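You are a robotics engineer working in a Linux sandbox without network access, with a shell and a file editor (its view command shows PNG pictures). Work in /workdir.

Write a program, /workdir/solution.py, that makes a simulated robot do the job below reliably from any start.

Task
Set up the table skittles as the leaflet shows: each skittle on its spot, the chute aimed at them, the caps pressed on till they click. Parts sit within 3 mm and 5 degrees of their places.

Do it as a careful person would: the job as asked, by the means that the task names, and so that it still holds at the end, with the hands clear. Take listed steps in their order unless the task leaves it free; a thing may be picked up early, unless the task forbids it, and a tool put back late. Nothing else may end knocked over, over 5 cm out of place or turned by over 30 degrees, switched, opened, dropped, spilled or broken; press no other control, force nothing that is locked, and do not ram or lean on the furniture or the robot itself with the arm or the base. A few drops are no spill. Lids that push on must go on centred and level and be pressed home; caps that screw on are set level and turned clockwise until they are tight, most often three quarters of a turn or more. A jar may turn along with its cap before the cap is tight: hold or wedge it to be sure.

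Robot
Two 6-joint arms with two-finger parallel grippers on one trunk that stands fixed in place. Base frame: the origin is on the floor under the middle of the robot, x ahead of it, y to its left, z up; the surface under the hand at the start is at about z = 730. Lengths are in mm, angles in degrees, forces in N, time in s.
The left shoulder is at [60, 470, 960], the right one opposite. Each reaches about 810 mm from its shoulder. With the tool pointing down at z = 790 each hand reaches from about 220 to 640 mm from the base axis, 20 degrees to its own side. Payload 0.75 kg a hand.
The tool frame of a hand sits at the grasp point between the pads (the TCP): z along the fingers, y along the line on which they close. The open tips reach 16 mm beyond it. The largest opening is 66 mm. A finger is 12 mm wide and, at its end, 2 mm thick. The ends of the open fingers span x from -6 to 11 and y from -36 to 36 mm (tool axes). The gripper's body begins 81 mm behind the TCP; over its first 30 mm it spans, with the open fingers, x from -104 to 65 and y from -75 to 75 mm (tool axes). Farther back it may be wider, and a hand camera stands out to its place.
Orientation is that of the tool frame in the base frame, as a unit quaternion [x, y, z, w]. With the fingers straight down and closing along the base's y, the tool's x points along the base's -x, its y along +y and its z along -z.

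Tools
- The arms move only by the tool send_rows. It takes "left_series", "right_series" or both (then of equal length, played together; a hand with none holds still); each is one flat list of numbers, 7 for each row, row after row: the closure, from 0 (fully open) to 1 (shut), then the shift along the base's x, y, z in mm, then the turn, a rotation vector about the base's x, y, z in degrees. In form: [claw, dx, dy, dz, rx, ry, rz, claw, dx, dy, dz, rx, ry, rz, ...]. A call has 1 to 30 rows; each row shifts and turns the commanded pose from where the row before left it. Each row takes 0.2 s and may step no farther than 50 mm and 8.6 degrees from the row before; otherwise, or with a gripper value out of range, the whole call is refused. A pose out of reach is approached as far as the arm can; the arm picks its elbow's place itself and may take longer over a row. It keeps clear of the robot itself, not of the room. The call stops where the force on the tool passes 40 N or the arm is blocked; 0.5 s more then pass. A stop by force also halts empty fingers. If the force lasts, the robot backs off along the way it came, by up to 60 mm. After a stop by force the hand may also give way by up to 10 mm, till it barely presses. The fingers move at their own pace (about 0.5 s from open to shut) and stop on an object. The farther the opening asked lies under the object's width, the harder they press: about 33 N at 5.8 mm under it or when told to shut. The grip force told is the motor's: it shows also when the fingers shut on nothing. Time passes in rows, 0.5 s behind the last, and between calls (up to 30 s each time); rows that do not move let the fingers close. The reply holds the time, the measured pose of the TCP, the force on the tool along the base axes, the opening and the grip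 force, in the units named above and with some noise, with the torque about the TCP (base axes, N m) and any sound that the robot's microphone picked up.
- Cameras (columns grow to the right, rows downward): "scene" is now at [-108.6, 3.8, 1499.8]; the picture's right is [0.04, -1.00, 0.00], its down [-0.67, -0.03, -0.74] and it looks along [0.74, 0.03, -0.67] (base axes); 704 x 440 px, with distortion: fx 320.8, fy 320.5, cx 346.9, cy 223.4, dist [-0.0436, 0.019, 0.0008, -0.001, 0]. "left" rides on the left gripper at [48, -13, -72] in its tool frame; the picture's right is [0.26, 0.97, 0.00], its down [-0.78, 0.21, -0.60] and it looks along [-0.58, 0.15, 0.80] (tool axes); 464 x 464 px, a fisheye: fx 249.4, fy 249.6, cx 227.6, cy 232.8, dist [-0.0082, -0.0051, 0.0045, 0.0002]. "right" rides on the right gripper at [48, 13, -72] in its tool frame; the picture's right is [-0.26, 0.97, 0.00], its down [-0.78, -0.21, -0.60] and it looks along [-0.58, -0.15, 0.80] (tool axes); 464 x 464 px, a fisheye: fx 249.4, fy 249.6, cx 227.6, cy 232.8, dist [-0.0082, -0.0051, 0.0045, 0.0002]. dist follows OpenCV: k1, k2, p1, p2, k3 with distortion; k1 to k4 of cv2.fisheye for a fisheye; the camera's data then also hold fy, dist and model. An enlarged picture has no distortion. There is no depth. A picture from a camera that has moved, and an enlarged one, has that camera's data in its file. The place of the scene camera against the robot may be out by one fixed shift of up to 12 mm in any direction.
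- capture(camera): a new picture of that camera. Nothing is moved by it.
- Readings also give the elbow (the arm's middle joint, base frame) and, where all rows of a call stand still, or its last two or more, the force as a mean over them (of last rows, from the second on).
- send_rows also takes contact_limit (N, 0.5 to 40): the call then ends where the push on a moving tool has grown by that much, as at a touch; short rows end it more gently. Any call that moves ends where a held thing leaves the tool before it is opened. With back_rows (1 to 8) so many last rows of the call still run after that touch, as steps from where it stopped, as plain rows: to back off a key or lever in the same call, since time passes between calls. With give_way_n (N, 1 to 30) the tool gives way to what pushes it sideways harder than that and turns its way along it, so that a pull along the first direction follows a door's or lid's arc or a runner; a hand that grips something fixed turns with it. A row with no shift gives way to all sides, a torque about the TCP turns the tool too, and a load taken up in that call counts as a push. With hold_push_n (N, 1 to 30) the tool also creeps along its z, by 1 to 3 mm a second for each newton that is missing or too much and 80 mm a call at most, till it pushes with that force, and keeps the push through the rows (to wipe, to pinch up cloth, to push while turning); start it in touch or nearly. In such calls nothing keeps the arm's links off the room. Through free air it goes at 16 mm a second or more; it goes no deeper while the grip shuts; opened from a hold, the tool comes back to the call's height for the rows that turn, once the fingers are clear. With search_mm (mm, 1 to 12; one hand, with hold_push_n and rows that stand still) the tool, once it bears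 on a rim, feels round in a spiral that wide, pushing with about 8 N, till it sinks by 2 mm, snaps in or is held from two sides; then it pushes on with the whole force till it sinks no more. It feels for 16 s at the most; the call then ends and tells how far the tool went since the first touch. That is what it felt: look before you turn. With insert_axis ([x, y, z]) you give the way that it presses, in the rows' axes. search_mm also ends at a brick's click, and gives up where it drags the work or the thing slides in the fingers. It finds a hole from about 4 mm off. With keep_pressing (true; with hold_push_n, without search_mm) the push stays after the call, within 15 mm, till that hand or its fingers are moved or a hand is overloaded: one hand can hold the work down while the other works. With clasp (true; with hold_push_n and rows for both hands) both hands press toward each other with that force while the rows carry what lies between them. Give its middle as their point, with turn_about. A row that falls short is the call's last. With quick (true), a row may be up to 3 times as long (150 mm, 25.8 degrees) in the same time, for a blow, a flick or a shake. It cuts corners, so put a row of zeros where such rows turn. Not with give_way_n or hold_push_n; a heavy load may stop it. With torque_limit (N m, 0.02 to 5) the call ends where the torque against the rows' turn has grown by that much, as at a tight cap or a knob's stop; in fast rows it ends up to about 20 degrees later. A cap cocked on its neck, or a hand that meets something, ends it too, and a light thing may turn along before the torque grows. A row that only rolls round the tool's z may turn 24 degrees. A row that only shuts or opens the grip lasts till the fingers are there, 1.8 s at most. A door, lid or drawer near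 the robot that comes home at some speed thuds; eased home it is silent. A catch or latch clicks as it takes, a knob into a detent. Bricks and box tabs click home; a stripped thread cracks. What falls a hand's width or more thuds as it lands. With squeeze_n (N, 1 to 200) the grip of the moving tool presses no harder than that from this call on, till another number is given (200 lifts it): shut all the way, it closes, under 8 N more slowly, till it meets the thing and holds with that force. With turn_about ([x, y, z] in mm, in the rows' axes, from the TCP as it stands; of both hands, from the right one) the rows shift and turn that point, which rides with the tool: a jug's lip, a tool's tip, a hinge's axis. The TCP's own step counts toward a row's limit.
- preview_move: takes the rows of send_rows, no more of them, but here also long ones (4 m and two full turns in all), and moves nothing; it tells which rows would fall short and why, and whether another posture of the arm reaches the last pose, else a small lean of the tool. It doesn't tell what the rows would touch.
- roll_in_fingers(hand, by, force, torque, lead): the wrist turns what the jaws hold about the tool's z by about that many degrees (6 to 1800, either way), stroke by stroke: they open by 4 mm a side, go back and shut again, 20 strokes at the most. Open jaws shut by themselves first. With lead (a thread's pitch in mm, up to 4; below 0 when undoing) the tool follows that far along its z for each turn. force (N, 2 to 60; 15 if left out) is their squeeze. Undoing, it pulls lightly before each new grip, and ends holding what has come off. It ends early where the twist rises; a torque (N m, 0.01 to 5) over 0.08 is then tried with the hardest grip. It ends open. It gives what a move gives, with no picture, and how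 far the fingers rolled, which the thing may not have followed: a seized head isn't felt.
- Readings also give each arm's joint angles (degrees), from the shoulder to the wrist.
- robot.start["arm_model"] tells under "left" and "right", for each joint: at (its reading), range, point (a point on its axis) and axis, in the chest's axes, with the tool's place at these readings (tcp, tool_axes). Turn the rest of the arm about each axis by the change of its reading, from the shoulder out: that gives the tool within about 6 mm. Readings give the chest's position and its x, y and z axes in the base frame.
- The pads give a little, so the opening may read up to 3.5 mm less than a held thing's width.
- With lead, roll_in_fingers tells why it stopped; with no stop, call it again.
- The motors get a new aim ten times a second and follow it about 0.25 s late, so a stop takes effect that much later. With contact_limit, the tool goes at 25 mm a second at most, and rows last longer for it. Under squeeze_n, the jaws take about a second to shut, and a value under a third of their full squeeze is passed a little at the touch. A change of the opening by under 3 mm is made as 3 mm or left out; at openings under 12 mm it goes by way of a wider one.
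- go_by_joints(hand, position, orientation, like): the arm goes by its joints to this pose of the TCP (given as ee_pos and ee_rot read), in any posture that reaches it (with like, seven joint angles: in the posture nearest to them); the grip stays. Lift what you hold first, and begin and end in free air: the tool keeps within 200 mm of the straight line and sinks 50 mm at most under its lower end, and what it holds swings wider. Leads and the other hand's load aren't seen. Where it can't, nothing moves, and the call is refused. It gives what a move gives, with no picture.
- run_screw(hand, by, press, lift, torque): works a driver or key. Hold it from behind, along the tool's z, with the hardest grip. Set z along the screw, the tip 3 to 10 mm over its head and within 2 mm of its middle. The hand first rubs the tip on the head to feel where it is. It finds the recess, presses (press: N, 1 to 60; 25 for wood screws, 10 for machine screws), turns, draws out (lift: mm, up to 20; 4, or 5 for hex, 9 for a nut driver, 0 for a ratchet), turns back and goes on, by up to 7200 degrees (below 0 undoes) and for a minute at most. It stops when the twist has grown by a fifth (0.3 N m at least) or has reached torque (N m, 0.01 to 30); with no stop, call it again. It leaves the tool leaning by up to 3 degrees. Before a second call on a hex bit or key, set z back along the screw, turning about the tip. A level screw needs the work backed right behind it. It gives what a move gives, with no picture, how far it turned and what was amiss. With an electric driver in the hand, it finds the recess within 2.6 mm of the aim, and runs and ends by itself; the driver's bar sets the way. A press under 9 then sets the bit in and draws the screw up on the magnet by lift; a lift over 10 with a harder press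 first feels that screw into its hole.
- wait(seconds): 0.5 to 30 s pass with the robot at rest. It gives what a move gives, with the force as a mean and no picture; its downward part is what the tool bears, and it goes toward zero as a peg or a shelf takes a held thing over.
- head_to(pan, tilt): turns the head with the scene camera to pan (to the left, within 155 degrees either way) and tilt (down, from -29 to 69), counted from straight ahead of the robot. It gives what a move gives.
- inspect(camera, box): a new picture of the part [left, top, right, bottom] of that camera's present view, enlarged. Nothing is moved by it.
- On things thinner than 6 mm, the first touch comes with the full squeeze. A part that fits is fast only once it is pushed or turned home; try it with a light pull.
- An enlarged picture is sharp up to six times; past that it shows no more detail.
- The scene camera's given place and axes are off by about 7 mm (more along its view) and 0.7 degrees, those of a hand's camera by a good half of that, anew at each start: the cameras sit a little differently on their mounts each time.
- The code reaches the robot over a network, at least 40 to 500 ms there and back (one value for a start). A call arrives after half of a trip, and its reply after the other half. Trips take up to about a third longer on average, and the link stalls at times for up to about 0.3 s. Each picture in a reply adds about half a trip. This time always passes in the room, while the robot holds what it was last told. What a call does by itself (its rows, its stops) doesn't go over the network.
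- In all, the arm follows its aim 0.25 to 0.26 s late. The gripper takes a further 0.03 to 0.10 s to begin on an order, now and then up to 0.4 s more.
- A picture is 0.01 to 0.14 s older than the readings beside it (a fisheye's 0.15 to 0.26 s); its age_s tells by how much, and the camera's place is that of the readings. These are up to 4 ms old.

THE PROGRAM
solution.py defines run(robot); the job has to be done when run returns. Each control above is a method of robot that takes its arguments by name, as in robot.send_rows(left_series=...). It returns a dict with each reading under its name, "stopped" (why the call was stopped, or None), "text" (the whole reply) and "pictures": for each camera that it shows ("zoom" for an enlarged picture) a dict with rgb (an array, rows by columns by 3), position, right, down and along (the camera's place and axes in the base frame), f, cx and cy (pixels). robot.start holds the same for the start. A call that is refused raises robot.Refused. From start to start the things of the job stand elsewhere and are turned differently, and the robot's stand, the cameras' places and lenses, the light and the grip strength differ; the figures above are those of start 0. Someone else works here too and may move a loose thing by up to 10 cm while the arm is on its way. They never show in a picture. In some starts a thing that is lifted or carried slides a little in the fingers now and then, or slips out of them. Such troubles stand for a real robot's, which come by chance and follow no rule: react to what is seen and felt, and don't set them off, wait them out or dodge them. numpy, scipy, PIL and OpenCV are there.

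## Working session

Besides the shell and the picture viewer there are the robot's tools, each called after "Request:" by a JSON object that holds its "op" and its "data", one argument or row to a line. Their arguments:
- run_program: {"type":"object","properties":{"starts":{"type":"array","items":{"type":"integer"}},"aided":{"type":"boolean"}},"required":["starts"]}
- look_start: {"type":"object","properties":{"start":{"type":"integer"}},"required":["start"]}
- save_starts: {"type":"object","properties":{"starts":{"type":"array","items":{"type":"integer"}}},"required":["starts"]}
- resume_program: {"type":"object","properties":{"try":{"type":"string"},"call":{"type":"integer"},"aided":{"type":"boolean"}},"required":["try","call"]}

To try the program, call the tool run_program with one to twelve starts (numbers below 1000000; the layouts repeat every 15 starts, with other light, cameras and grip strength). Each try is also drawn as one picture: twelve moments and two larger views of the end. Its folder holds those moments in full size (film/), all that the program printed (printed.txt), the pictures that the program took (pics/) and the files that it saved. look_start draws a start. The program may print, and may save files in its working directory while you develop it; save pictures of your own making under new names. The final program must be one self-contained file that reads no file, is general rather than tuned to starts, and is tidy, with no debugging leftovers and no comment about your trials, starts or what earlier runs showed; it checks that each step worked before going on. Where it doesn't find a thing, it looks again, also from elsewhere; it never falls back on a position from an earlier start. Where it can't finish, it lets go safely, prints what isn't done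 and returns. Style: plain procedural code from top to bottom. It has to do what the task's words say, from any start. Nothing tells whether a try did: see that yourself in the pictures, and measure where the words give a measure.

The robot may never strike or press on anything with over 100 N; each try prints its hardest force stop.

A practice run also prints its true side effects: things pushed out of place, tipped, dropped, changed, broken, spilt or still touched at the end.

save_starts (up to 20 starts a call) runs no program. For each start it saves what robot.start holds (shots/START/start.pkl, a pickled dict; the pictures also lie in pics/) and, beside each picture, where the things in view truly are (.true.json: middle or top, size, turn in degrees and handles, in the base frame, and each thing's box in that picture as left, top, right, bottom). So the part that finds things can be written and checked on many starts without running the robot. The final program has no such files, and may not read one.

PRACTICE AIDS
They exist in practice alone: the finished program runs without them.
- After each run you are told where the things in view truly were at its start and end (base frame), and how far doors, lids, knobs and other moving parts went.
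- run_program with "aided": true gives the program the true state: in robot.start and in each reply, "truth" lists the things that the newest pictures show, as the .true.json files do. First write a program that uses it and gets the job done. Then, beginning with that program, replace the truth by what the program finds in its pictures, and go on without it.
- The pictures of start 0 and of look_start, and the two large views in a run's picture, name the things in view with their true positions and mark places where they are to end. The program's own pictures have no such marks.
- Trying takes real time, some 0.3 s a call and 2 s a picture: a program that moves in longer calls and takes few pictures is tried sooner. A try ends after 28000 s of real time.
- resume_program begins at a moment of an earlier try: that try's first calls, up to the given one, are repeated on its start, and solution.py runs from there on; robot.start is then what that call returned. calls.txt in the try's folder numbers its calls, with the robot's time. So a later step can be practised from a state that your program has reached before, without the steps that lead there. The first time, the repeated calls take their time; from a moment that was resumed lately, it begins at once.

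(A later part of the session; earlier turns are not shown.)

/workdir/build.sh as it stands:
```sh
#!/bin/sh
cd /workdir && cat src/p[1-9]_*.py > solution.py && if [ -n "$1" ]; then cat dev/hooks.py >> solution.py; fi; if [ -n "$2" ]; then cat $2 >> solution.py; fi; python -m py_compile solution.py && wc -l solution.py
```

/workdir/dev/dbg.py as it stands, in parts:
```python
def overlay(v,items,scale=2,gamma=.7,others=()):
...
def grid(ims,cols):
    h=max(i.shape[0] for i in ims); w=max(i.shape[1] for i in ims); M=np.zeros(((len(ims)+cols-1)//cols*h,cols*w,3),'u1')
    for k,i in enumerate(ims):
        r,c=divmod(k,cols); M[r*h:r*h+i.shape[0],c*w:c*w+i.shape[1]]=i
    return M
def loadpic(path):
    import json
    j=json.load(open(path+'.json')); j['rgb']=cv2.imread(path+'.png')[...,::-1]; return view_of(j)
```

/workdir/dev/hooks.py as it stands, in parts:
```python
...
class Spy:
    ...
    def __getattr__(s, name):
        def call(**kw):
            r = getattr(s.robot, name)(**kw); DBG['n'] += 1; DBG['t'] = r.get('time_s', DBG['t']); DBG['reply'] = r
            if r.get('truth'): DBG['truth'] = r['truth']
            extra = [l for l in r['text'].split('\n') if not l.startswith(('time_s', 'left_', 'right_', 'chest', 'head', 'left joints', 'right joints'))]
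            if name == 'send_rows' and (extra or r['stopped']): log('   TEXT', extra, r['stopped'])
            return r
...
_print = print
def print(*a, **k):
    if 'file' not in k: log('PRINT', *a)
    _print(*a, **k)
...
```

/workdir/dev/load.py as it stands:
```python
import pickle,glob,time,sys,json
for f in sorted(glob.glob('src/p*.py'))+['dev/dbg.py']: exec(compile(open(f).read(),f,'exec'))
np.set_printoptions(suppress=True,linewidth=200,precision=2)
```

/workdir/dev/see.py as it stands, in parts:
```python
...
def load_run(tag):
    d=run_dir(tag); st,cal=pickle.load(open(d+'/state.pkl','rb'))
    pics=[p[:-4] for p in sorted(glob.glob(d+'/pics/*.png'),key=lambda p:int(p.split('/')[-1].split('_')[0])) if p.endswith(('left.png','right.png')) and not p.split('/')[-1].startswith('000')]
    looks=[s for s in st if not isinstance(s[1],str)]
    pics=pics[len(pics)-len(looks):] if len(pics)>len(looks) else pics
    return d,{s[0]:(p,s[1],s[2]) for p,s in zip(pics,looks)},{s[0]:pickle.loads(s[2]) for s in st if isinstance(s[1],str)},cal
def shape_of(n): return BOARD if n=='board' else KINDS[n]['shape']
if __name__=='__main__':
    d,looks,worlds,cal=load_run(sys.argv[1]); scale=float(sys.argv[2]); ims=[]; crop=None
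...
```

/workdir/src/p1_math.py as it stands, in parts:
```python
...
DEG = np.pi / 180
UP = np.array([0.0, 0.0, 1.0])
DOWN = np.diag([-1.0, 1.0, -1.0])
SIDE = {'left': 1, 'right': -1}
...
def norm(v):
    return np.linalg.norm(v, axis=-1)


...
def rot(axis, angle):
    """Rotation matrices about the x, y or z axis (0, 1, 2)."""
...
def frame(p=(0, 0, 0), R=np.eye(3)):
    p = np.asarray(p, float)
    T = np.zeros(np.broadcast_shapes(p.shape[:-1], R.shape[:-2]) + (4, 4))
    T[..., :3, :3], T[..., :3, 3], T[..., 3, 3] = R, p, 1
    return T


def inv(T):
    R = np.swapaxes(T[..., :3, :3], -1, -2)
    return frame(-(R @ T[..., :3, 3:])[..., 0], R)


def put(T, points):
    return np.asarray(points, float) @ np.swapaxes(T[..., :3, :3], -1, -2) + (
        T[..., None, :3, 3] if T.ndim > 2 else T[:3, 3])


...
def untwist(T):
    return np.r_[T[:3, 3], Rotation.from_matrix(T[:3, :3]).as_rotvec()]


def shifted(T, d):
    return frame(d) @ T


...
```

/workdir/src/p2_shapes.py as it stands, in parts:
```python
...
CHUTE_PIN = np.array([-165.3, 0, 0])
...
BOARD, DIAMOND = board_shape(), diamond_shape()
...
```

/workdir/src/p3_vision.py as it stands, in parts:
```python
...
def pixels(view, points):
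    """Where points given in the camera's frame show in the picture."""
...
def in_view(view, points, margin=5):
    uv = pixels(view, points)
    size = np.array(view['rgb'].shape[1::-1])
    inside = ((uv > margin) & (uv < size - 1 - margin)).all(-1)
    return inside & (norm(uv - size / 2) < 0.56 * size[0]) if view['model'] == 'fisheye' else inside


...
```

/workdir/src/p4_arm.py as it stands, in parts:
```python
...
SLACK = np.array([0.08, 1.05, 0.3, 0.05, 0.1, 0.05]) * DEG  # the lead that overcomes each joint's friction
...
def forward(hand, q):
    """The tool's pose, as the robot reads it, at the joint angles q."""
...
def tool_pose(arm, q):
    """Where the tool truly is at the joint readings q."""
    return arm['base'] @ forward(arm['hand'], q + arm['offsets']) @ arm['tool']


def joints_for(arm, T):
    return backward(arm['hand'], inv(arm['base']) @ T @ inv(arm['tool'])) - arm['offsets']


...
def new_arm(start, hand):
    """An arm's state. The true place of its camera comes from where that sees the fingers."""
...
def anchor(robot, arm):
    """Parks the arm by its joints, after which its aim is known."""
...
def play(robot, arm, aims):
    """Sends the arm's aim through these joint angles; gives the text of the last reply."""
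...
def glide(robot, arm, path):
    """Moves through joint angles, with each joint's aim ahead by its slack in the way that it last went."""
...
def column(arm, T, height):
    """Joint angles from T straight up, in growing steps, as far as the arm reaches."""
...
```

View /workdir/runs/013_start0/film.png

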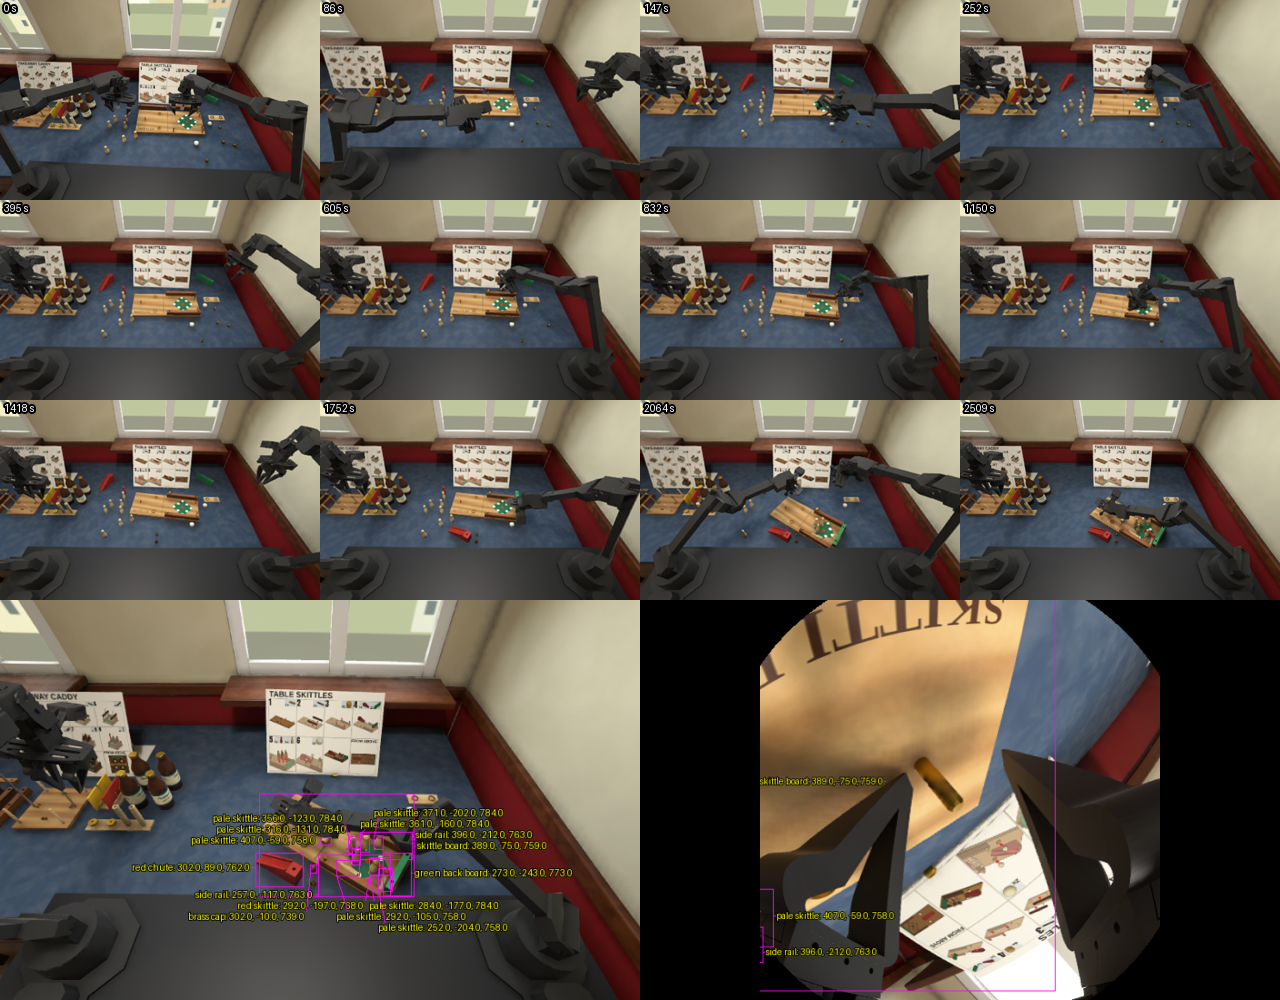

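```bash
cd /workdir && sed -i "s/'left joints', 'right joints'))/'left joints', 'right joints', 'stops so far'))/" dev/hooks.py && grep -v "\['stops so far: [0-9]*'\] None" runs/013_start0/log.txt | sed "s/'stops so far: [0-9]*', //" > /tmp/l.txt; awk '$1>=153 && $1<=182' /tmp/l.txt | cut -c1-130; echo; grep -E "PICK|PLACED|PRINT|SURVEY|TEXT" /tmp/l.txt | awk '$1>292' | cut -c1-150 | sed 's/ hold \[[^]]*\]//' | head -75
```

```text
 154   409    lower 74 miss [ 2.2 -1.   2.3] rot 0.3 F [-1.  -0.5  1.2]
 155   409    fit cap share 1.00 sight 1.00 n 42 [ 0.4 -0.8 -0.1] [ 0.  0. -0.]
 156   411    lower 22 miss [1.9 0.6 0.9] rot 0.5 F [-2.8 -0.2  1.8]
 157   411    fit cap share 0.94 sight 1.00 n 39 [ 0.2 -0.1  0. ] [0. 0. 0.]
 158   413    lower 22 miss [ 0.1  0.2 -0.2] rot 0.4 F [-3.1  1.3  1.7]
 159   414    fingers 0 15.0 F [-1.2 -0.8  1.6]
 161   416    fit cap share 0.96 sight 0.91 n 38 [-0.9 -1.5 -0.2] [-0.   0.1  0. ]
 161   416    in hand [-1.8 -0.1 -1.1] [ 0.1 -0.3  0. ] open 15.0
 161   416 PUT q [ 33.  57.  55.  11.  39. 157.]
 163   427    lower 32 miss [-3.3  1.2 -2. ] rot 0.3 F [0.  1.5 0.7]
 164   427    fit cap share 0.99 sight 0.91 n 39 [-1.3 -1.4  0.1] [-0.   0.2  0. ]
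 164   427    in hand [-1.7  0.1 -1.4] [ 0.1 -0.4  0. ] open 15.0
 164   427    fit board share 0.87 sight 0.29 n 140 [-0.3 -0.3  0.2] [-0.1  0.  -0. ]
 165   429    lower 21 miss [-4.5  0.6 -6.8] rot 1.3 F [-5.  -1.7  1.5]
 166   429    fit cap share 1.00 sight 0.91 n 39 [-1.3 -1.1 -0.1] [0.3 0.  0.1]
 166   429    in hand [-1.7 -0.1 -1.1] [ 0.2 -0.1  0.1] open 15.0
 166   429    fit board share 0.87 sight 0.26 n 124 [-0.2 -0.4  0.4] [-0.1  0.  -0. ]
 167   431    lower 9 miss [-1.4 -0.5 -2.7] rot 0.7 F [-4.3 -2.5  0.2]
 168   432    lower 10 miss [ 0.3 -0.8  1.3] rot 0.4 F [-5.8 -5.1  3.5]
 169   433    press [-0.3 -1.6  3.1] F [ 7.9  6.4 -2.6]
 170   434    press [ 0.5 -1.4  1.6] F [2.5 2.5 5.1]
 171   435    press [ 0.7 -1.3  1.1] F [-0.3 -0.9 14.1]
 172   436    press [ 0.7 -1.4  1.1] F [-0.5 -1.8 15.8]
 173   437    TEXT ['heard: snap'] None
 173   437    press [ 0.5 -1.2  0.2] F [ 1.1  1.9 16.3]
 174   438    press [ 0.6 -1.2  0.2] F [-1.7 -1.2 19.7]
 175   439    press [ 0.7 -1.2 -0.7] F [ 0.6  1.1 19.7]
 176   440    press [ 0.5 -1.4 -2. ] F [ 6.   4.6 22.7]
 177   441    press [ 0.6 -1.3 -2.1] F [-1.3  0.2 23.1]
 178   442    press [ 0.7 -1.3 -2.2] F [ 0.8 -0.1 29.9]
 179   443    press [ 0.8 -1.3 -2.3] F [-1.2 -2.3 33.4]
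 180   445    lower 9 miss [ -2.7  -3.6 -19.5] rot 2.1 F [ 0.6 -0.4 -5.6]
 181   445    fit cap share 0.55 sight 0.93 n 21 [ 0.2  0.8 -0.2] [0.1 0.2 0.1]
 181   445    fit cap share 1.00 sight 0.90 n 38 [0.3 0.2 1.4] [ 0.9 -0.6  0.1]
 181   445    in hand [-0.7  0.1 -4.3] [0.2 0.8 0.1] open 15.0
 181   445    fit board share 0.85 sight 0.22 n 100 [-3.  -1.8  0.6] [-0.1  0.  -0.8]
 182   447    lower 9 miss [ -1.2  -3.4 -15.7] rot 1.9 F [ 4.9  1.3 -4.1]

 420   734    TEXT ['stopped in row 6 (right hand): the arm was blocked; the commanded pose is now the measured one'] stopped in row 6 (right hand): t
 420   734 PRINT the right arm was stopped: stopped in row 6 (right hand): the arm was blocked; the commanded pose is now the measured one
 421   736    TEXT ['stopped in row 8 (right hand): the arm was blocked; the commanded pose is now the measured one'] stopped in row 8 (right hand): t
 421   736 PRINT the right arm was stopped: stopped in row 8 (right hand): the arm was blocked; the commanded pose is now the measured one
 427   751 SURVEY [520.9 -50.1] -97.1 missing [] fallen [] filled 2
 427   751 PICK cap right [ 368.5 -438.1  739.2] tilt 8 tip 0 q [  3.  26. 122.  -0.  42.  -0.] -> [ 579.5 -259.5  778. ] True
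 546   892 PRINT the cap does not go on
 553   904 SURVEY [518.5 -50. ] -97.8 missing [] fallen [] filled 2
 553   904 PICK cap right [ 539.2 -216.5  757.2] tilt 8 tip 0 q [  30.   48.   73.   -9.   57. -119.] -> [ 574.3 -260.1  778. ] 
 666  1043 PRINT the cap does not go on
 677  1068 SURVEY [515.7 -50.3] -98.6 missing [] fallen [] filled 2
 677  1068 PICK cap right [277.8   2.4 739.2] tilt 8 tip 0 q [61. 50. 72.  8. 64. 54.] -> [429.6 -58.  778. ] True
 790  1203 PRINT the cap does not go on
 794  1216    TEXT ["right hand out of reach, approached as far as the arm can: row 17 (row 17: the arm would meet the robot's body; short by 5.0 mm a
 796  1217    TEXT ["right hand out of reach, approached as far as the arm can: row 1 (row 1: the arm would meet the robot's body; short by 17.0 mm an
 797  1218    TEXT ["right hand out of reach, approached as far as the arm can: row 1 (row 1: the arm would meet the robot's body; short by 22.0 mm an
 804  1233 SURVEY [514.  -51.4] -98.3 missing [] fallen [] filled 2
 804  1233 PICK cap left [455.8  72.2 757.2] tilt 25 tip -0 q [-35.  55.  62. -36.  63. -85.] -> [427.9 -59.5 778. ] True
 812  1252 PRINT the grip missed the cap
 817  1264 SURVEY [513.9 -51.4] -98.3 missing [] fallen [] filled 2
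 817  1264 PICK cap right [ 268.5 -250.9  739.2] tilt 8 tip 0 q [ 40.  24. 128.   9.  37.  30.] -> [ 401.9 -237.7  778. ] True
 914  1392 PRINT the cap does not go on
 925  1418 SURVEY [517.5 -50.3] -97.6 missing [] fallen ['cap'] filled 2
 925  1418 PICK cap right [457.9  72.8 757.2] tilt 25 tip 0 q [ 50.  63.  46.  14.  51. 143.] -> [ 407.6 -237.9  778. ] True
 928  1434 PRINT the cap is not where it was seen
 932  1446 SURVEY [517.5 -50.3] -97.6 missing [] fallen ['cap'] filled 2
 932  1446 PICK chute left [741.6 394.1 761.6] tilt 28 tip -14 q [  -6.   62.   50.   -2.   40. -162.] -> [280. 120. 730.] False
 948  1490 PICK chute left [279.9 120.3 761.6] tilt 17 tip -0 q [ -50.   23.  121.  -34.   24. -119.] -> [532.2  59.3 748. ] 
1002  1566 PRINT the chute does not go on
1008  1582    TEXT ["left hand out of reach, approached as far as the arm can: row 4 (row 4: the arm would meet the robot's body; short by 3.0 mm and 
1009  1583    TEXT ["left hand out of reach, approached as far as the arm can: row 1 (row 1: the arm would meet the robot's body; short by 11.0 mm and
1016  1598 SURVEY [517.4 -50.2] -97.6 missing [] fallen ['cap'] filled 2
1016  1598 PICK chute left [321.3 -58.8 761.6] tilt 17 tip 0 q [-72.  54.  59.  11.  62. 101.] -> [532.   59.4 748. ] True
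1070  1675 PRINT the chute does not go on
1083  1705 SURVEY [517.4 -50.2] -97.6 missing [] fallen ['cap', 'cap'] filled 2
1083  1705 PICK back board right [ 783.6 -373.4  755. ] tilt 39 tip 14 q [  0.  67.  42.  27.  40. 112.] -> [ 490.3 -254.   748.
1123  1778 PLACED back board [-0.4 -0.4 -0.2] yaw 0.2
1127  1788 SURVEY [515.5 -50.2] -98.2 missing [] fallen ['cap', 'cap'] filled 3
1127  1788 PICK pale skittle right [399.5 155.6 766. ] tilt 37 tip 0 q [ 58.  62.  47.  17.  39. 149.] -> [ 555.2 -172.7  748. ]
1129  1801    TEXT ['right hand out of reach, approached as far as the arm can: row 24 (row 24: joint 6 at its end (1 is at the shoulder); short by 9.
1141  1817    TEXT ['right hand out of reach, approached as far as the arm can: row 9 (row 9: the arm is stretched; short by 21.0 mm and 0.0 degrees)'
1152  1835    TEXT ['right hand out of reach, approached as far as the arm can: row 3 (row 3: joint 6 at its end (1 is at the shoulder); short by 30.0
1154  1837    TEXT ['right hand out of reach, approached as far as the arm can: row 1 (row 1: joint 6 at its end (1 is at the shoulder); short by 48.0
1155  1837 PRINT the pale skittle does not sit in its place
1156  1838    TEXT ['right hand out of reach, approached as far as the arm can: row 4 (row 4: joint 6 at its end (1 is at the shoulder); short by 3.0 
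1159  1842 SURVEY [395.7 -57.1] -124.9 missing [] fallen ['cap', 'cap', 'pale skittle'] filled 3
1159  1842 PICK pale skittle left [368.1 219.1 766. ] tilt 25 tip 0 q [-32.  38.  88. -21.  75. -29.] -> [ 362.  -105.6  748. ] 
1179  1890 PLACED pale skittle [0.5 0.7 0. ] yaw 0.0
1183  1902 SURVEY [395.7 -57.3] -124.8 missing [] fallen ['cap', 'cap', 'pale skittle'] filled 4
1183  1902 PICK pale skittle left [465.8 231.4 766. ] tilt 32 tip 0 q [-19.  29. 109. -61.  33. -83.] -> [ 369.1 -145.1  748. ] 
1205  1945 PRINT the pale skittle does not sit in its place
1210  1959 SURVEY [395.6 -57.3] -124.8 missing [] fallen ['cap', 'cap', 'pale skittle'] filled 4
1210  1959 PICK pale skittle right [ 368.6 -142.6  784. ] tilt 8 tip 0 q [ 49.  32.  92.  -8.  63. -51.] -> [ 369.  -145.1  748.
1211  1963    TEXT ["right hand out of reach, approached as far as the arm can: row 12 (row 12: the arm would meet the robot's body; short by 8.0 mm a
1213  1964 PRINT the pale skittle is not where it was seen
1217  1972 SURVEY [395.6 -57.3] -124.8 missing [] fallen ['cap', 'cap', 'pale skittle', 'pale skittle'] filled 4
1217  1972 PICK pale skittle left [521.1 238.2 766. ] tilt 25 tip 0 q [-18.  57.  51. -26.  89. -48.] -> [ 322.5 -112.8  748. ] 
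1236  2026 PLACED pale skittle [1.  0.9 0. ] yaw 0.0
1240  2038 SURVEY [395.6 -57.3] -124.8 missing [] fallen ['cap', 'cap', 'pale skittle', 'pale skittle'] filled 5
1240  2038 PICK pale skittle left [592.1 234.5 766. ] tilt 45 tip 0 q [-38.  56.  61.  43.  67.  71.] -> [ 376.  -184.5  748. ] 
1265  2086 PLACED pale skittle [-0.2  0.8  0. ] yaw -0.0
1270  2100 SURVEY [395.5 -57.3] -124.8 missing [] fallen ['cap', 'cap', 'pale skittle', 'pale skittle'] filled 6
1270  2100 PICK red skittle left [645.8 241.  766. ] tilt 32 tip 0 q [ -11.   57.   53.  -41.   58. -104.] -> [ 329.5 -152.2  74
1289  2136 PLACED red skittle [1.3 0.5 0. ] yaw -0.0
1294  2150 SURVEY [395.6 -57.3] -124.8 missing [] fallen ['cap', 'cap', 'pale skittle', 'pale skittle'] filled 7
1294  2150 PICK pale skittle left [294.  300.4 766. ] tilt 17 tip 0 q [-30.  19. 122. -18.  54. -25.] -> [ 283.1 -119.8  748. ] 
1315  2193 PRINT the pale skittle does not sit in its place
1319  2205 SURVEY [395.6 -57.3] -124.8 missing [] fallen ['cap', 'cap', 'pale skittle', 'pale skittle', 'pale skittle'] filled 7
1319  2205 PRINT no way to the pale skittle
1321  2205 SURVEY [395.6 -57.3] -124.8 missing [] fallen ['cap', 'cap', 'pale skittle', 'pale skittle', 'pale skittle'] filled 7
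1321  2205 PICK pale skittle left [516.3 306.5 766. ] tilt 41 tip 0 q [ -6.  56.  59. -39.  92. -47.] -> [ 336.6 -191.6  748. ] 
1336  2257 PRINT the board is not where it was seen
1349  2286 SURVEY [395.6 -57.3] -124.8 missing [] fallen ['cap', 'cap', 'pale skittle', 'pale skittle', 'pale skittle'] filled 7
1349  2286 PICK pale skittle right [370.1 -15.1 784. ] tilt 17 tip 0 q [ 61.  51.  58. -17.  79. -72.] -> [ 336.6 -191.6  748. ]
1352  2296 PRINT the pale skittle is not where it was seen
```

```bash
cd /workdir && awk '($1>=949 && $1<=972)' /tmp/l.txt | cut -c1-120; echo; awk '($1>=1128 && $1<=1143)' /tmp/l.txt | cut -c1-330 | grep -v "fit " ; echo; awk '($1>=791 && $1<=799)' /tmp/l.txt | cut -c1-300 | grep -v "fit "; export OMP_NUM_THREADS=1 OPENBLAS_NUM_THREADS=1; python dev/see.py 013 1.3 951 962 966
```

```text
 950  1503    lower 29 miss [ 3.1 -0.7  1.8] rot 0.4 F [ 0.6 -1.   2.2]
 951  1503    fit chute share 0.98 sight 1.00 n 148 [-0.  -1.   0.4] [-0.  -0.   0.5]
 952  1505    lower 22 miss [-1.4 -1.2  1.7] rot 0.5 F [ 1.4 -0.8  2.1]
 953  1505    fit chute share 0.97 sight 1.00 n 152 [ 0.2 -0.   0.2] [ 0. -0.  0.]
 954  1507    lower 38 miss [-1.6 -0.2 -0.2] rot 0.2 F [0.6 0.7 1.5]
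 955  1509    fingers 0 37.2 F [-0.5  0.6  1.7]
 957  1511    fit chute share 0.98 sight 0.92 n 139 [-0.   1.3  0.6] [-0.4 -0.1  0. ]
 957  1511    in hand [-1.3  0.  -1.1] [ 0.1  0.3 -0. ] open 37.2
 957  1511 PUT q [ -33.   61.   41.  -23.   70. -114.]
 959  1521    lower 42 miss [-0.4  1.  -9.2] rot 1.0 F [ 2.9 -1.6  0.1]
 960  1521    fit chute share 0.97 sight 0.92 n 137 [0.2 1.3 0.5] [-0.3 -0.1 -0. ]
 960  1521    in hand [-1.3  0.  -1. ] [0.1 0.2 0.1] open 37.2
 960  1521    fit board share 1.00 sight 0.13 n 73 [-1.2 -0.1 -2.5] [ 0.  -0.1 -0.2]
 961  1523    lower 21 miss [-0.4  0.6 -2.3] rot 0.5 F [ 3.4 -1.7  0.1]
 962  1523    fit chute share 0.96 sight 0.93 n 137 [0.2 1.3 0.5] [-0.3 -0.2 -0.1]
 962  1523    in hand [-1.3  0.  -1. ] [0.2 0.2 0.1] open 37.2
 962  1523    fit board share 1.00 sight 0.14 n 76 [-1.  -0.3  0.5] [-0.   0.  -0.1]
 963  1525    lower 9 miss [-2.7  1.7 -6.8] rot 1.0 F [-5.7  4.1 -1.4]
 964  1527    lower 18 miss [ 1.5 -0.9  8.6] rot 0.2 F [-2.9  1.   4.8]
 965  1527    fit chute share 0.97 sight 0.94 n 140 [ 0.2  1.5 -0.1] [ 1.4 -0.3  0. ]
 965  1527    in hand [-1.2  0.  -1.1] [ 0.1 -1.5  0. ] open 37.2
 965  1527    fit board share 1.00 sight 0.14 n 78 [-0.6 -0.2  0.3] [-0.   0.  -0.1]
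 966  1529    lower 9 miss [-0.1  0.4  2.7] rot 0.2 F [ 0.7 -0.3 -0.7]
 967  1529    fit chute share 0.97 sight 0.94 n 141 [ 0.2  1.5 -0.2] [ 1.6 -0.3  0. ]
 967  1529    in hand [-1.2  0.  -1.1] [ 0.1 -1.7 -0. ] open 37.2
 967  1529    fit board share 1.00 sight 0.14 n 76 [-1.  -0.   0.6] [-0.   0.  -0.1]
 968  1530    lower 9 miss [-0.6  0.3 -3.4] rot 0.3 F [ 4.1 -1.4 -0.5]
 969  1532    lower 18 miss [ 2.5 -1.7 10.8] rot 0.8 F [1.4 0.4 4.8]
 970  1532    fit chute share 0.97 sight 0.95 n 141 [ 0.2  1.4 -0.2] [ 1.5 -0.4  0. ]
 970  1532    in hand [-1.1 -0.  -1.1] [ 0.2 -1.7  0.1] open 37.2
 970  1532    fit board share 1.00 sight 0.14 n 78 [-0.7 -0.3  0.3] [-0.  -0.  -0.1]
 971  1534    lower 9 miss [ 0.4  0.2 -0.9] rot 0.3 F [ 2.9 -2.2 -0.7]
 972  1534    fit chute share 0.98 sight 0.95 n 144 [ 0.2  1.5 -0.3] [ 1.9 -0.4  0. ]
 972  1534    in hand [-1.1  0.  -1.1] [ 0.2 -2.1  0. ] open 37.2
 972  1534    fit board share 1.00 sight 0.14 n 75 [-1.  -0.2  0.5] [-0.   0.  -0.1]

1129  1801    TEXT ['right hand out of reach, approached as far as the arm can: row 24 (row 24: joint 6 at its end (1 is at the shoulder); short by 9.0 mm and 2.0 degrees)', 'stops so far: 3'] None
1129  1801    lower 20 miss [ 43.1 -59.9 -47.2] rot 20.0 F [-3.4 -6.8  1.3]
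1131  1803    lower 22 miss [  6.1 -27.4 -19. ] rot 13.6 F [2.9 4.2 0.7]
1133  1805    lower 24 miss [  0.2 -17.2   1.7] rot 9.3 F [0.9 1.5 0.7]
1134  1807    lower 9 miss [-2.4 -8.1  3.1] rot 6.4 F [-0.3  0.7  1.3]
1135  1808    lower 9 miss [-0.6 -5.6  2.9] rot 5.1 F [0.4 1.4 2.2]
1136  1810    lower 9 miss [-1.6 -3.5  0.2] rot 3.8 F [0.4 1.8 1.3]
1137  1812    lower 9 miss [-1.3 -2.   0.2] rot 3.0 F [0.5 0.8 1.6]
1138  1813    fingers 0 13.2 F [-3.  -4.1  2.1]
1140  1814    in hand [ 1.4 -0.   0.4] [-0.1  2.  -0. ] open 13.2
1140  1814 PUT q [19. 43. 78. 42. 51. 88.]
1141  1817    TEXT ['right hand out of reach, approached as far as the arm can: row 9 (row 9: the arm is stretched; short by 21.0 mm and 0.0 degrees)', 'stops so far: 3'] None
1142  1820    lower 72 miss [-151.7  294.4   -7.7] rot 9.2 F [1.2 0.6 1.5]
1143  1820    in hand [1.4 0.  0.4] [-0.1  2.  -0. ] open 13.2

 792  1206    in hand [ 8.4 -1.1 10.7] [  1.4 -20.3  -0.6] open 10.8
 792  1206 SET
 794  1216    TEXT ["right hand out of reach, approached as far as the arm can: row 17 (row 17: the arm would meet the robot's body; short by 5.0 mm and 0.0 degrees)", 'stops so far: 3'] None
 794  1216    lower 95 miss [-1.7  2.1 24.2] rot 0.8 F [0.4 1.1 1. ]
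 795  1216    in hand [ 8.4 -1.2 10.8] [  1.3 -20.3  -0.6] open 10.8
 796  1217    TEXT ["right hand out of reach, approached as far as the arm can: row 1 (row 1: the arm would meet the robot's body; short by 17.0 mm and 0.0 degrees)", 'stops so far: 3'] None
 796  1217    lower 25 miss [-1.7  1.9 48.7] rot 0.8 F [0.1 0.7 1.1]
 797  1218    TEXT ["right hand out of reach, approached as far as the arm can: row 1 (row 1: the arm would meet the robot's body; short by 22.0 mm and 0.0 degrees)", 'stops so far: 3'] None
 797  1218    lower 0 miss [-1.9  1.6 51.4] rot 0.8 F [1.  0.8 1.7]
 798  1219    lower 0 miss [-2.   1.  53.3] rot 0.8 F [-0.6 -2.4  1. ]
 798  1219    release [ 2.3 47.4] F [-0.6 -2.4  1. ]
 799  1220    fingers 32 31.8 F [ 0.5 -1.8  2.1]Traceback (most recent call last):
  File "/workdir/dev/see.py", line 14, in <module>
    p,T,items=looks[int(a)]; v=loadpic(p); last={}
              ~~~~~^^^^^^^^
KeyError: 966
```

```bash
cd /workdir && cat > dev/exp8.py <<'E'

def run(robot):
    arms = {hand: new_arm(robot.start, hand) for hand in SIDE}
    for arm in arms.values(): anchor(robot, arm)
    arm = arms['right']; out = []
    # body probing
    def preview(T0, T1, hand='right'):
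        A = forward(hand, arms[hand]['aim']); rows = []
        for B in [shifted(T0, (0, 0, 1000 - T0[2, 3])), T0] + [frame(p, T0[:3, :3]) for p in np.linspace(T0[:3, 3], T1, 26)[1:]]:
            rows += [0, *(B[:3, 3] - A[:3, 3]), *(untwist(B @ inv(A))[3:] / DEG)]; A = B
        return robot.preview_move(**{hand + '_series': [float(x) for x in rows]})['text']
    import re
    for y in (0, -200, -420):
        for z in (750, 850):
            for yaw in (-60, 30, 120):
                T0 = frame((400, y, z), rot(2, yaw * DEG) @ DOWN)
                t = preview(T0, (150, y, z)); m = re.search(r"row (\d+): ([^;]*)", t)
                _print('body y', y, 'z', z, 'yaw', yaw, (400 - 10 * (int(m.group(1)) - 2), m.group(2)) if m else t[:100])
    _print(t[:600])
    def go(q): glide(robot, arm, [q])
    for name, p, tilt, az in (('far', (400, 60, 815), 25, 57), ('mid', (350, -120, 790), 15, 50)):
        T = frame(p, rot(2, az * DEG) @ rot(1, -tilt * DEG) @ rot(2, -100 * DEG) @ DOWN)
        go(joints_for(arm, shifted(T, (0, -60, 130))))
        q = joints_for(arm, T); _print(name, q / DEG, (joints_for(arm, shifted(T, 9 * UP)) - q) / DEG)
        for mode in ('plain', 'e+', 'e-', 'all'):
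            for k in range(12):
                col = column(arm, T, 9)[::-1]
                off = {'plain': np.zeros(6), 'e+': np.array([0, 0, 1., 0, 0, 0]), 'e-': np.array([0, 0, -1., 0, 0, 0]), 'all': np.array([.4, 0, -1., 1, 1, 1])}[mode] * DEG
                way0 = arm['way'].copy()
                if mode == 'plain': glide(robot, arm, col)
                else:
                    s = np.where(off != 0, -np.sign(off), 1)
                    aims = [col[0] + off + arm['bias'] - s * SLACK] * 2 + [c + arm['bias'] + s * SLACK for c in col + col[-1:]]
                    play(robot, arm, aims); arm['goal'] = q; arm['way'] = s * 1.0
                A = tool_pose(arm, arm['q'])
                out.append((name, mode, (arm['q'] - q) / DEG, (arm['aim'] - q) / DEG, A[:3, 3] - T[:3, 3], arm['force']))
    pickle.dump(out, open('exp.pkl', 'wb'))
E
./build.sh dev dev/exp8.py; export OMP_NUM_THREADS=1 OPENBLAS_NUM_THREADS=1; python dev/see.py 013 1.3 951 962 965
```

```text
1572 solution.py
```

Request:
{"op": "run_program", "data": {
  "starts": [0]
}}

```text
start 0: the program ran to its end; ended at 198 s after 119 calls; force stops 0; side effects: none; picture: runs/014_start0/film.png
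truly, at the start (base frame, mm): skittle board middle [525.0, -70.0, 759.0], turned -90.0 degrees; side rail middle [656.0, 55.0, 745.0], turned -92.0 degrees; side rail middle [663.0, -181.0, 745.0], turned -92.0 degrees; green back board middle [778.0, -389.0, 755.0], turned 44.0 degrees; red chute middle [733.0, 377.0, 762.0], turned 153.0 degrees; pale skittle middle [514.0, 222.0, 766.0], turned 55.0 degrees; pale skittle middle [459.0, 215.0, 766.0], turned 146.0 degrees; pale skittle middle [463.0, 317.0, 766.0], turned 124.0 degrees; pale skittle middle [585.0, 218.0, 766.0], turned -116.0 degrees; red skittle middle [638.0, 224.0, 766.0], turned -178.0 degrees; pale skittle middle [509.0, 290.0, 766.0], turned -72.0 degrees; pale skittle middle [362.0, 203.0, 766.0], turned 10.0 degrees; pale skittle middle [393.0, 139.0, 766.0], turned -105.0 degrees; pale skittle middle [287.0, 284.0, 766.0], turned -173.0 degrees; cream ball middle [518.0, -337.0, 744.0], turned -151.0 degrees; cream ball middle [366.0, -224.0, 744.0], turned -175.0 degrees
truly, at the end (base frame, mm): skittle board middle [525.0, -70.0, 759.0], turned -90.0 degrees; side rail middle [656.0, 55.0, 745.0], turned -92.0 degrees; side rail middle [663.0, -181.0, 745.0], turned -92.0 degrees; green back board middle [778.0, -389.0, 755.0], turned 44.0 degrees; red chute middle [733.0, 377.0, 762.0], turned 153.0 degrees; pale skittle middle [514.0, 222.0, 766.0], turned 55.0 degrees; pale skittle middle [459.0, 215.0, 766.0], turned 146.0 degrees; pale skittle middle [463.0, 317.0, 766.0], turned 124.0 degrees; pale skittle middle [585.0, 218.0, 766.0], turned -116.0 degrees; red skittle middle [638.0, 224.0, 766.0], turned -178.0 degrees; pale skittle middle [509.0, 290.0, 766.0], turned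 -72.0 degrees; pale skittle middle [362.0, 203.0, 766.0], turned 10.0 degrees; pale skittle middle [393.0, 139.0, 766.0], turned -105.0 degrees; pale skittle middle [287.0, 284.0, 766.0], turned -173.0 degrees; cream ball middle [518.0, -337.0, 744.0], turned -151.0 degrees; cream ball middle [366.0, -224.0, 744.0], turned -175.0 degrees
body y 0 z 750 yaw -60 (410, 'the arm is stretched')
body y 0 z 750 yaw 30 (410, 'the arm is stretched')
body y 0 z 750 yaw 120 (410, 'the arm is stretched')
body y 0 z 850 yaw -60 (410, 'the arm is stretched')
body y 0 z 850 yaw 30 (410, 'the arm is stretched')
body y 0 z 850 yaw 120 (410, 'the arm is stretched')
body y -200 z 750 yaw -60 (240, "the arm would meet the robot's body")
body y -200 z 750 yaw 30 (230, "the arm would meet the robot's body")
body y -200 z 750 yaw 120 (240, "the arm would meet the robot's body")
body y -200 z 850 yaw -60 (210, "the arm would meet the robot's body")
body y -200 z 850 yaw 30 (200, "the arm would meet the robot's body")
body y -200 z 850 yaw 120 (200, "the arm would meet the robot's body")
body y -420 z 750 yaw -60 (240, "the arm would meet the robot's body")
body y -420 z 750 yaw 30 (230, "the arm would meet the robot's body")
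body y -420 z 750 yaw 120 (240, "the arm would meet the robot's body")
body y -420 z 850 yaw -60 (210, "the arm would meet the robot's body")
body y -420 z 850 yaw 30 (200, "the arm would meet the robot's body")
body y -420 z 850 yaw 120 (210, "the arm would meet the robot's body")
right hand would fall short: row 21, 22, 23, 24, 25, 26, 27 (row 21: the arm would meet the robot's body; short by 12.0 mm and 0.0 degrees; no clear posture reaches the last pose from here)
far [ 57.4  49.6  62.5  -0.2  42.9 100.5] [ 0.  -0.8 -0.3  0.   1.1 -0. ]
mid [ 50.4  27.8 107.8  -0.2  29.4 100.6] [ 0.  -1.2 -0.2  0.   1.4 -0. ]
```

View /workdir/v/see.jpg

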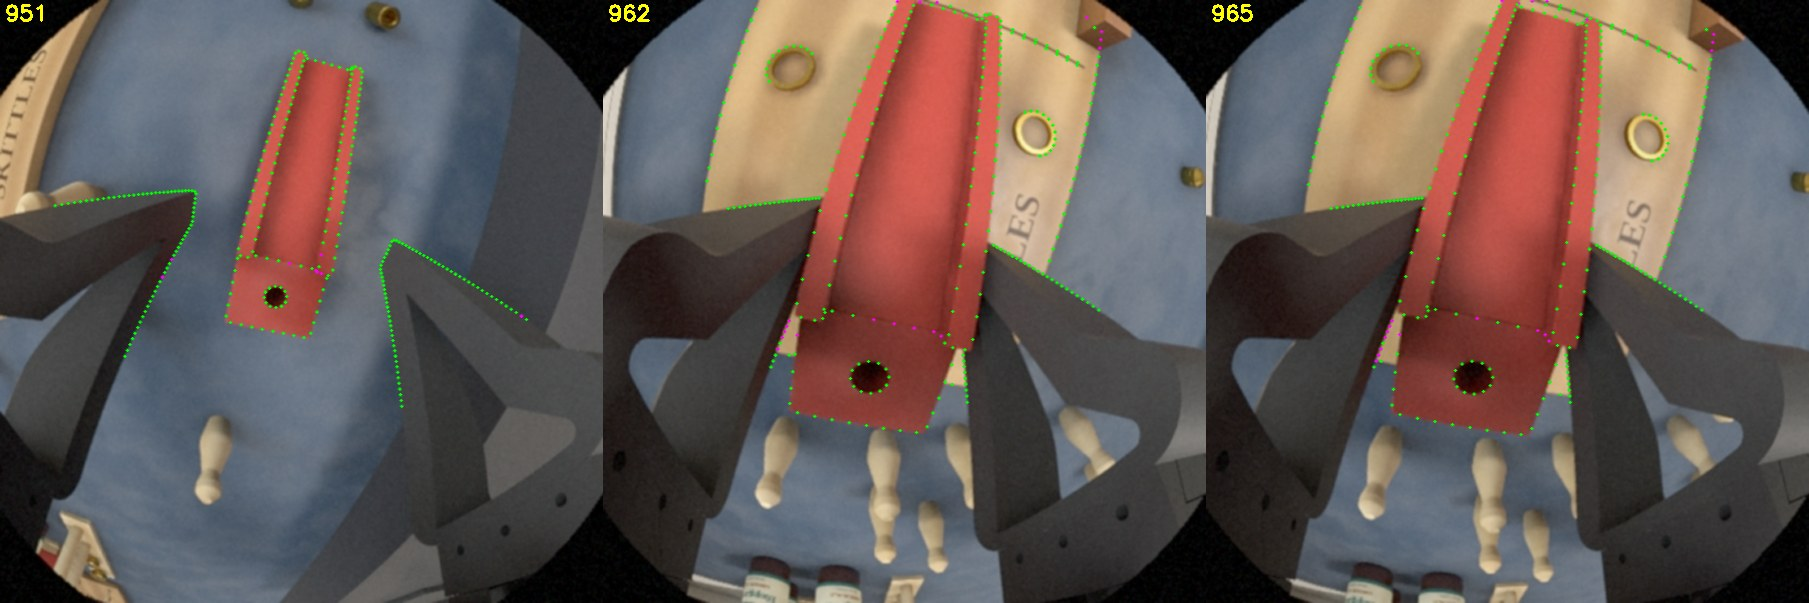

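```bash
cd /workdir && export OMP_NUM_THREADS=1 OPENBLAS_NUM_THREADS=1; python - <<'E'
import pickle,numpy as np
np.set_printoptions(suppress=True,linewidth=200,precision=2)
o=pickle.load(open('runs/014_start0/exp.pkl','rb'))
for name in ('far','mid'):
  for mode in ('plain','e+','e-','all'):
    r=[x for x in o if x[:2]==(name,mode)][1:]
    d=np.array([x[2]-x[3] for x in r]); p=np.array([x[4] for x in r]); F=np.array([x[5] for x in r])
    print(name,mode,'q-aim mean',d.mean(0),'sd',d.std(0),'pos sd',p.std(0),'F',F.mean(0),F.std(0))
E
cat > dev/t20.py <<'E'
exec(open('dev/see.py').read().split("if __name__")[0])
d,looks,worlds,cal=load_run('013'); ims=[]
for n,(p,T,items) in looks.items():
    b=[it for it in items[1:] if it[0]=='board']
    if not b or n>72: continue
    v=loadpic(p); P=put(b[-1][2],CHUTE_PIN+15*UP)
    if not in_view(v,P,25) or norm(P)>330: continue
    uv=(pixels(v,P)*5).astype(int); im=overlay(v,[(BOARD,b[-1][2])],5)
    ims.append(im[max(uv[1]-130,0):uv[1]+130,max(uv[0]-130,0):uv[0]+130])
cv2.imwrite('v/see.jpg',grid(ims[:10],5))
E
python dev/t20.py; awk '($1>=973 && $1<=1002)' /tmp/l.txt | grep -E "lower 18" | cut -c1-120;  awk '($1>=1017 && $1<=1070)' /tmp/l.txt | grep -E "lower 18|in hand" | cut -c1-120 | head -12
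```

```text
far plain q-aim mean [-0.04  0.48 -0.06 -0.08  0.49  0.09] sd [0.03 0.1  0.22 0.15 0.13 0.15] pos sd [0.5  0.87 1.03] F [-0.13 -0.51  1.15] [0.94 1.19 0.5 ]
far e+ q-aim mean [-0.13  0.33  0.24 -0.05  0.76 -0.19] sd [0.03 0.16 0.36 0.17 0.22 0.19] pos sd [0.78 1.   1.49] F [-1.8  -2.99  1.14] [1.26 1.9  0.59]
far e- q-aim mean [-0.22  0.2  -0.15 -0.02  0.78 -0.19] sd [0.07 0.15 0.33 0.16 0.23 0.25] pos sd [0.65 0.75 0.64] F [0.54 0.48 1.13] [0.52 0.62 0.27]
far all q-aim mean [-0.01  0.08  0.09  0.07  0.64  0.11] sd [0.06 0.06 0.24 0.17 0.21 0.2 ] pos sd [0.62 0.64 1.04] F [0.13 0.26 1.21] [0.72 1.28 0.31]
mid plain q-aim mean [-0.15 -0.05  0.17 -0.18  0.42  0.04] sd [0.07 0.12 0.11 0.22 0.18 0.3 ] pos sd [0.82 0.41 0.84] F [-0.45 -0.39  1.35] [0.75 0.82 0.48]
mid e+ q-aim mean [-0.23 -0.05  0.69 -0.13  0.48 -0.1 ] sd [0.09 0.1  0.22 0.24 0.23 0.4 ] pos sd [0.67 0.51 0.51] F [-1.46 -2.05  1.25] [0.59 0.63 0.45]
mid e- q-aim mean [-0.32 -0.13  0.14 -0.13  0.43 -0.19] sd [0.06 0.08 0.1  0.15 0.15 0.21] pos sd [0.26 0.41 0.44] F [0.65 0.66 1.4 ] [0.54 0.53 0.37]
mid all q-aim mean [-0.2  -0.16  0.21  0.32  0.37 -0.34] sd [0.09 0.09 0.2  0.08 0.28 0.21] pos sd [0.49 0.59 0.32] F [0.53 0.79 1.42] [0.84 0.54 0.46]
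 974  1537    lower 18 miss [ 1.6 -1.3 10.7] rot 0.5 F [ 0.2 -0.5  1.5]
 979  1543    lower 18 miss [ 0.8 -2.5  9.7] rot 0.9 F [ 1.  -1.3  5.3]
 984  1548    lower 18 miss [1.  0.5 6.3] rot 0.3 F [-0.6  0.1  0.1]
 989  1553    lower 18 miss [ 2.9 -2.1 10.7] rot 0.9 F [1.3 0.  5.5]
 994  1559    lower 18 miss [ 2.8 -1.3 11.2] rot 0.9 F [0.  0.8 5.3]
 999  1564    lower 18 miss [ 1.1 -1.4  9.8] rot 0.8 F [-1.7  0.6  5.1]
1025  1617    in hand [-2.2  0.   0.9] [ 0.5 -0.1 -0.1] open 37.5
1028  1630    in hand [-2.4  0.   1.1] [ 0.5 -0.2 -0.1] open 37.5
1030  1632    in hand [-2.3  0.   1. ] [ 0.5 -0.3 -0.1] open 37.5
1032  1636    lower 18 miss [ 1.8 -0.  11.6] rot 0.7 F [ 2.5 -0.4 -0.1]
1033  1636    in hand [-2.3  0.1  1.1] [ 0.5 -0.3 -0.2] open 37.5
1035  1638    in hand [-2.3  0.1  1.1] [ 0.5 -0.3 -0.1] open 37.5
1037  1641    lower 18 miss [ 1.7 -1.2 11.1] rot 0.5 F [ 1.5 -0.2  5.6]
1038  1641    in hand [-2.3  0.   1.1] [ 0.5 -0.4 -0.1] open 37.5
1040  1643    in hand [-2.3  0.1  1.1] [ 0.5 -0.6 -0.1] open 37.5
1042  1646    lower 18 miss [ 0.4 -2.  10.1] rot 0.6 F [ 1.4 -0.7  5.5]
1043  1646    in hand [-2.3  0.1  1.1] [ 0.4 -1.1 -0.1] open 37.5
1045  1648    in hand [-2.3  0.1  1.1] [ 0.4 -1.2 -0.1] open 37.5
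```

View /workdir/v/see.jpg

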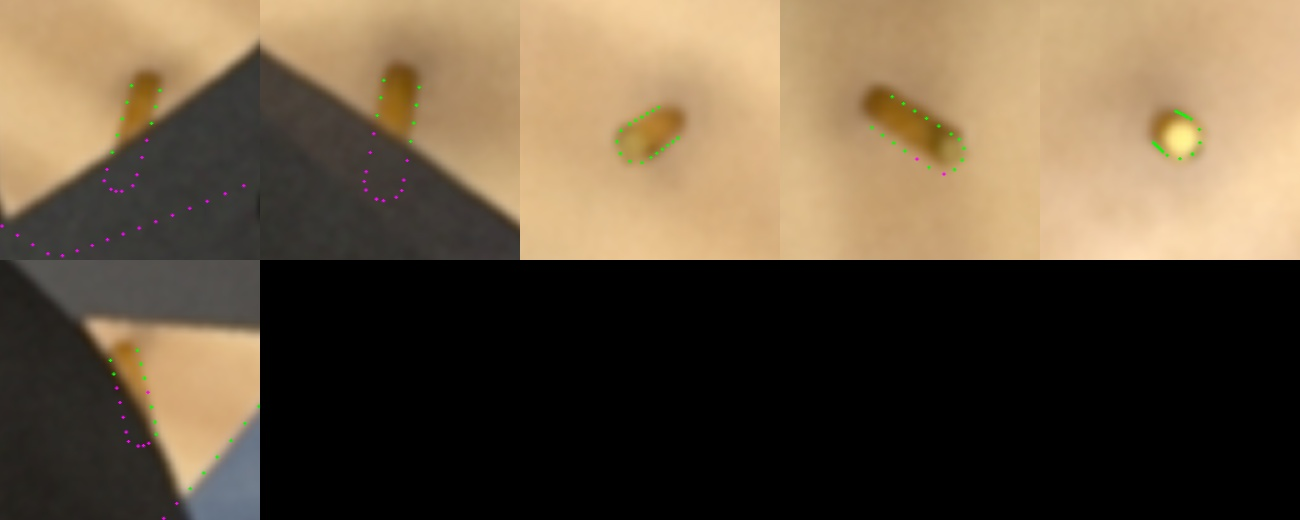

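```bash
cd /workdir && cat > dev/exp8.py <<'E'

def run(robot):
    arms = {hand: new_arm(robot.start, hand) for hand in SIDE}
    for arm in arms.values(): anchor(robot, arm)
    arm = arms['left']; out = []
    def go(q): glide(robot, arm, [q])
    for name, z, tilt in (('low', 820, 45), ('high', 825, 20)):
        for r in range(900, 500, -2):
            az = -58 * DEG
            T = frame((60 + r * np.cos(az), 470 + r * np.sin(az), z), rot(2, az) @ rot(1, -tilt * DEG) @ rot(2, 100 * DEG) @ DOWN)
            if joints_for(arm, T)[2] > 41 * DEG: break
        go(joints_for(arm, shifted(T, (-40, 60, 110))))
        q = joints_for(arm, T); _print(name, T[:3, 3], q / DEG, (joints_for(arm, shifted(T, 9 * UP)) - q) / DEG)
        for mode in ('plain', 'e-', 'e+', 'nofeed', 'e-slow', 'plain'):
            for k in range(14):
                col = column(arm, T, 9)[::-1]
                if mode == 'plain': glide(robot, arm, col)
                else:
                    off = np.array([0, 0, {'e+': 1., 'nofeed': 0}.get(mode, -1.), 0, 0, 0]) * DEG
                    s = np.array([0, 1, -np.sign(off[2]), 0, -1, 0])
                    if mode == 'e-slow': col = [c for c in np.linspace(col[0], col[-1], 8)]
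                    aims = [col[0] + off + arm['bias'] - s * SLACK] * 2 + [c + arm['bias'] + s * SLACK for c in col + col[-1:]]
                    play(robot, arm, aims); arm['goal'] = q; arm['way'] = s * 1.0
                A = tool_pose(arm, arm['q'])
                out.append((name, mode, (arm['q'] - q) / DEG, (arm['aim'] - q) / DEG, A[:3, 3] - T[:3, 3], arm['force']))
    pickle.dump(out, open('exp.pkl', 'wb'))
E
./build.sh dev dev/exp8.py
```

```text
1561 solution.py
```

Request:
{"op": "run_program", "data": {
  "starts": [0]
}}

```text
start 0: the program ran to its end; ended at 348 s after 173 calls; force stops 0; side effects: none; picture: runs/015_start0/film.png
truly, at the start (base frame, mm): skittle board middle [525.0, -70.0, 759.0], turned -90.0 degrees; side rail middle [656.0, 55.0, 745.0], turned -92.0 degrees; side rail middle [663.0, -181.0, 745.0], turned -92.0 degrees; green back board middle [778.0, -389.0, 755.0], turned 44.0 degrees; red chute middle [733.0, 377.0, 762.0], turned 153.0 degrees; pale skittle middle [514.0, 222.0, 766.0], turned 55.0 degrees; pale skittle middle [459.0, 215.0, 766.0], turned 146.0 degrees; pale skittle middle [463.0, 317.0, 766.0], turned 124.0 degrees; pale skittle middle [585.0, 218.0, 766.0], turned -116.0 degrees; red skittle middle [638.0, 224.0, 766.0], turned -178.0 degrees; pale skittle middle [509.0, 290.0, 766.0], turned -72.0 degrees; pale skittle middle [362.0, 203.0, 766.0], turned 10.0 degrees; pale skittle middle [393.0, 139.0, 766.0], turned -105.0 degrees; pale skittle middle [287.0, 284.0, 766.0], turned -173.0 degrees; cream ball middle [518.0, -337.0, 744.0], turned -151.0 degrees; cream ball middle [366.0, -224.0, 744.0], turned -175.0 degrees
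truly, at the end (base frame, mm): skittle board middle [525.0, -70.0, 759.0], turned -90.0 degrees; side rail middle [656.0, 55.0, 745.0], turned -92.0 degrees; side rail middle [663.0, -181.0, 745.0], turned -92.0 degrees; green back board middle [778.0, -389.0, 755.0], turned 44.0 degrees; red chute middle [733.0, 377.0, 762.0], turned 153.0 degrees; pale skittle middle [514.0, 222.0, 766.0], turned 55.0 degrees; pale skittle middle [459.0, 215.0, 766.0], turned 146.0 degrees; pale skittle middle [463.0, 317.0, 766.0], turned 124.0 degrees; pale skittle middle [585.0, 218.0, 766.0], turned -116.0 degrees; red skittle middle [638.0, 224.0, 766.0], turned -178.0 degrees; pale skittle middle [509.0, 290.0, 766.0], turned -72.0 degrees; pale skittle middle [362.0, 203.0, 766.0], turned 10.0 degrees; pale skittle middle [393.0, 139.0, 766.0], turned -105.0 degrees; pale skittle middle [287.0, 284.0, 766.0], turned -173.0 degrees; cream ball middle [518.0, -337.0, 744.0], turned -151.0 degrees; cream ball middle [366.0, -224.0, 744.0], turned -175.0 degrees
low [ 444.7 -145.7  820. ] [ -58.    63.5   41.7   -0.    29.8 -100. ] [ 0.  -0.9 -0.1  0.   0.9  0. ]
high [404.4 -81.2 825. ] [ -58.    58.2   42.2   -0.    59.6 -100. ] [ 0.  -0.6 -0.6  0.   1.2  0. ]
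```

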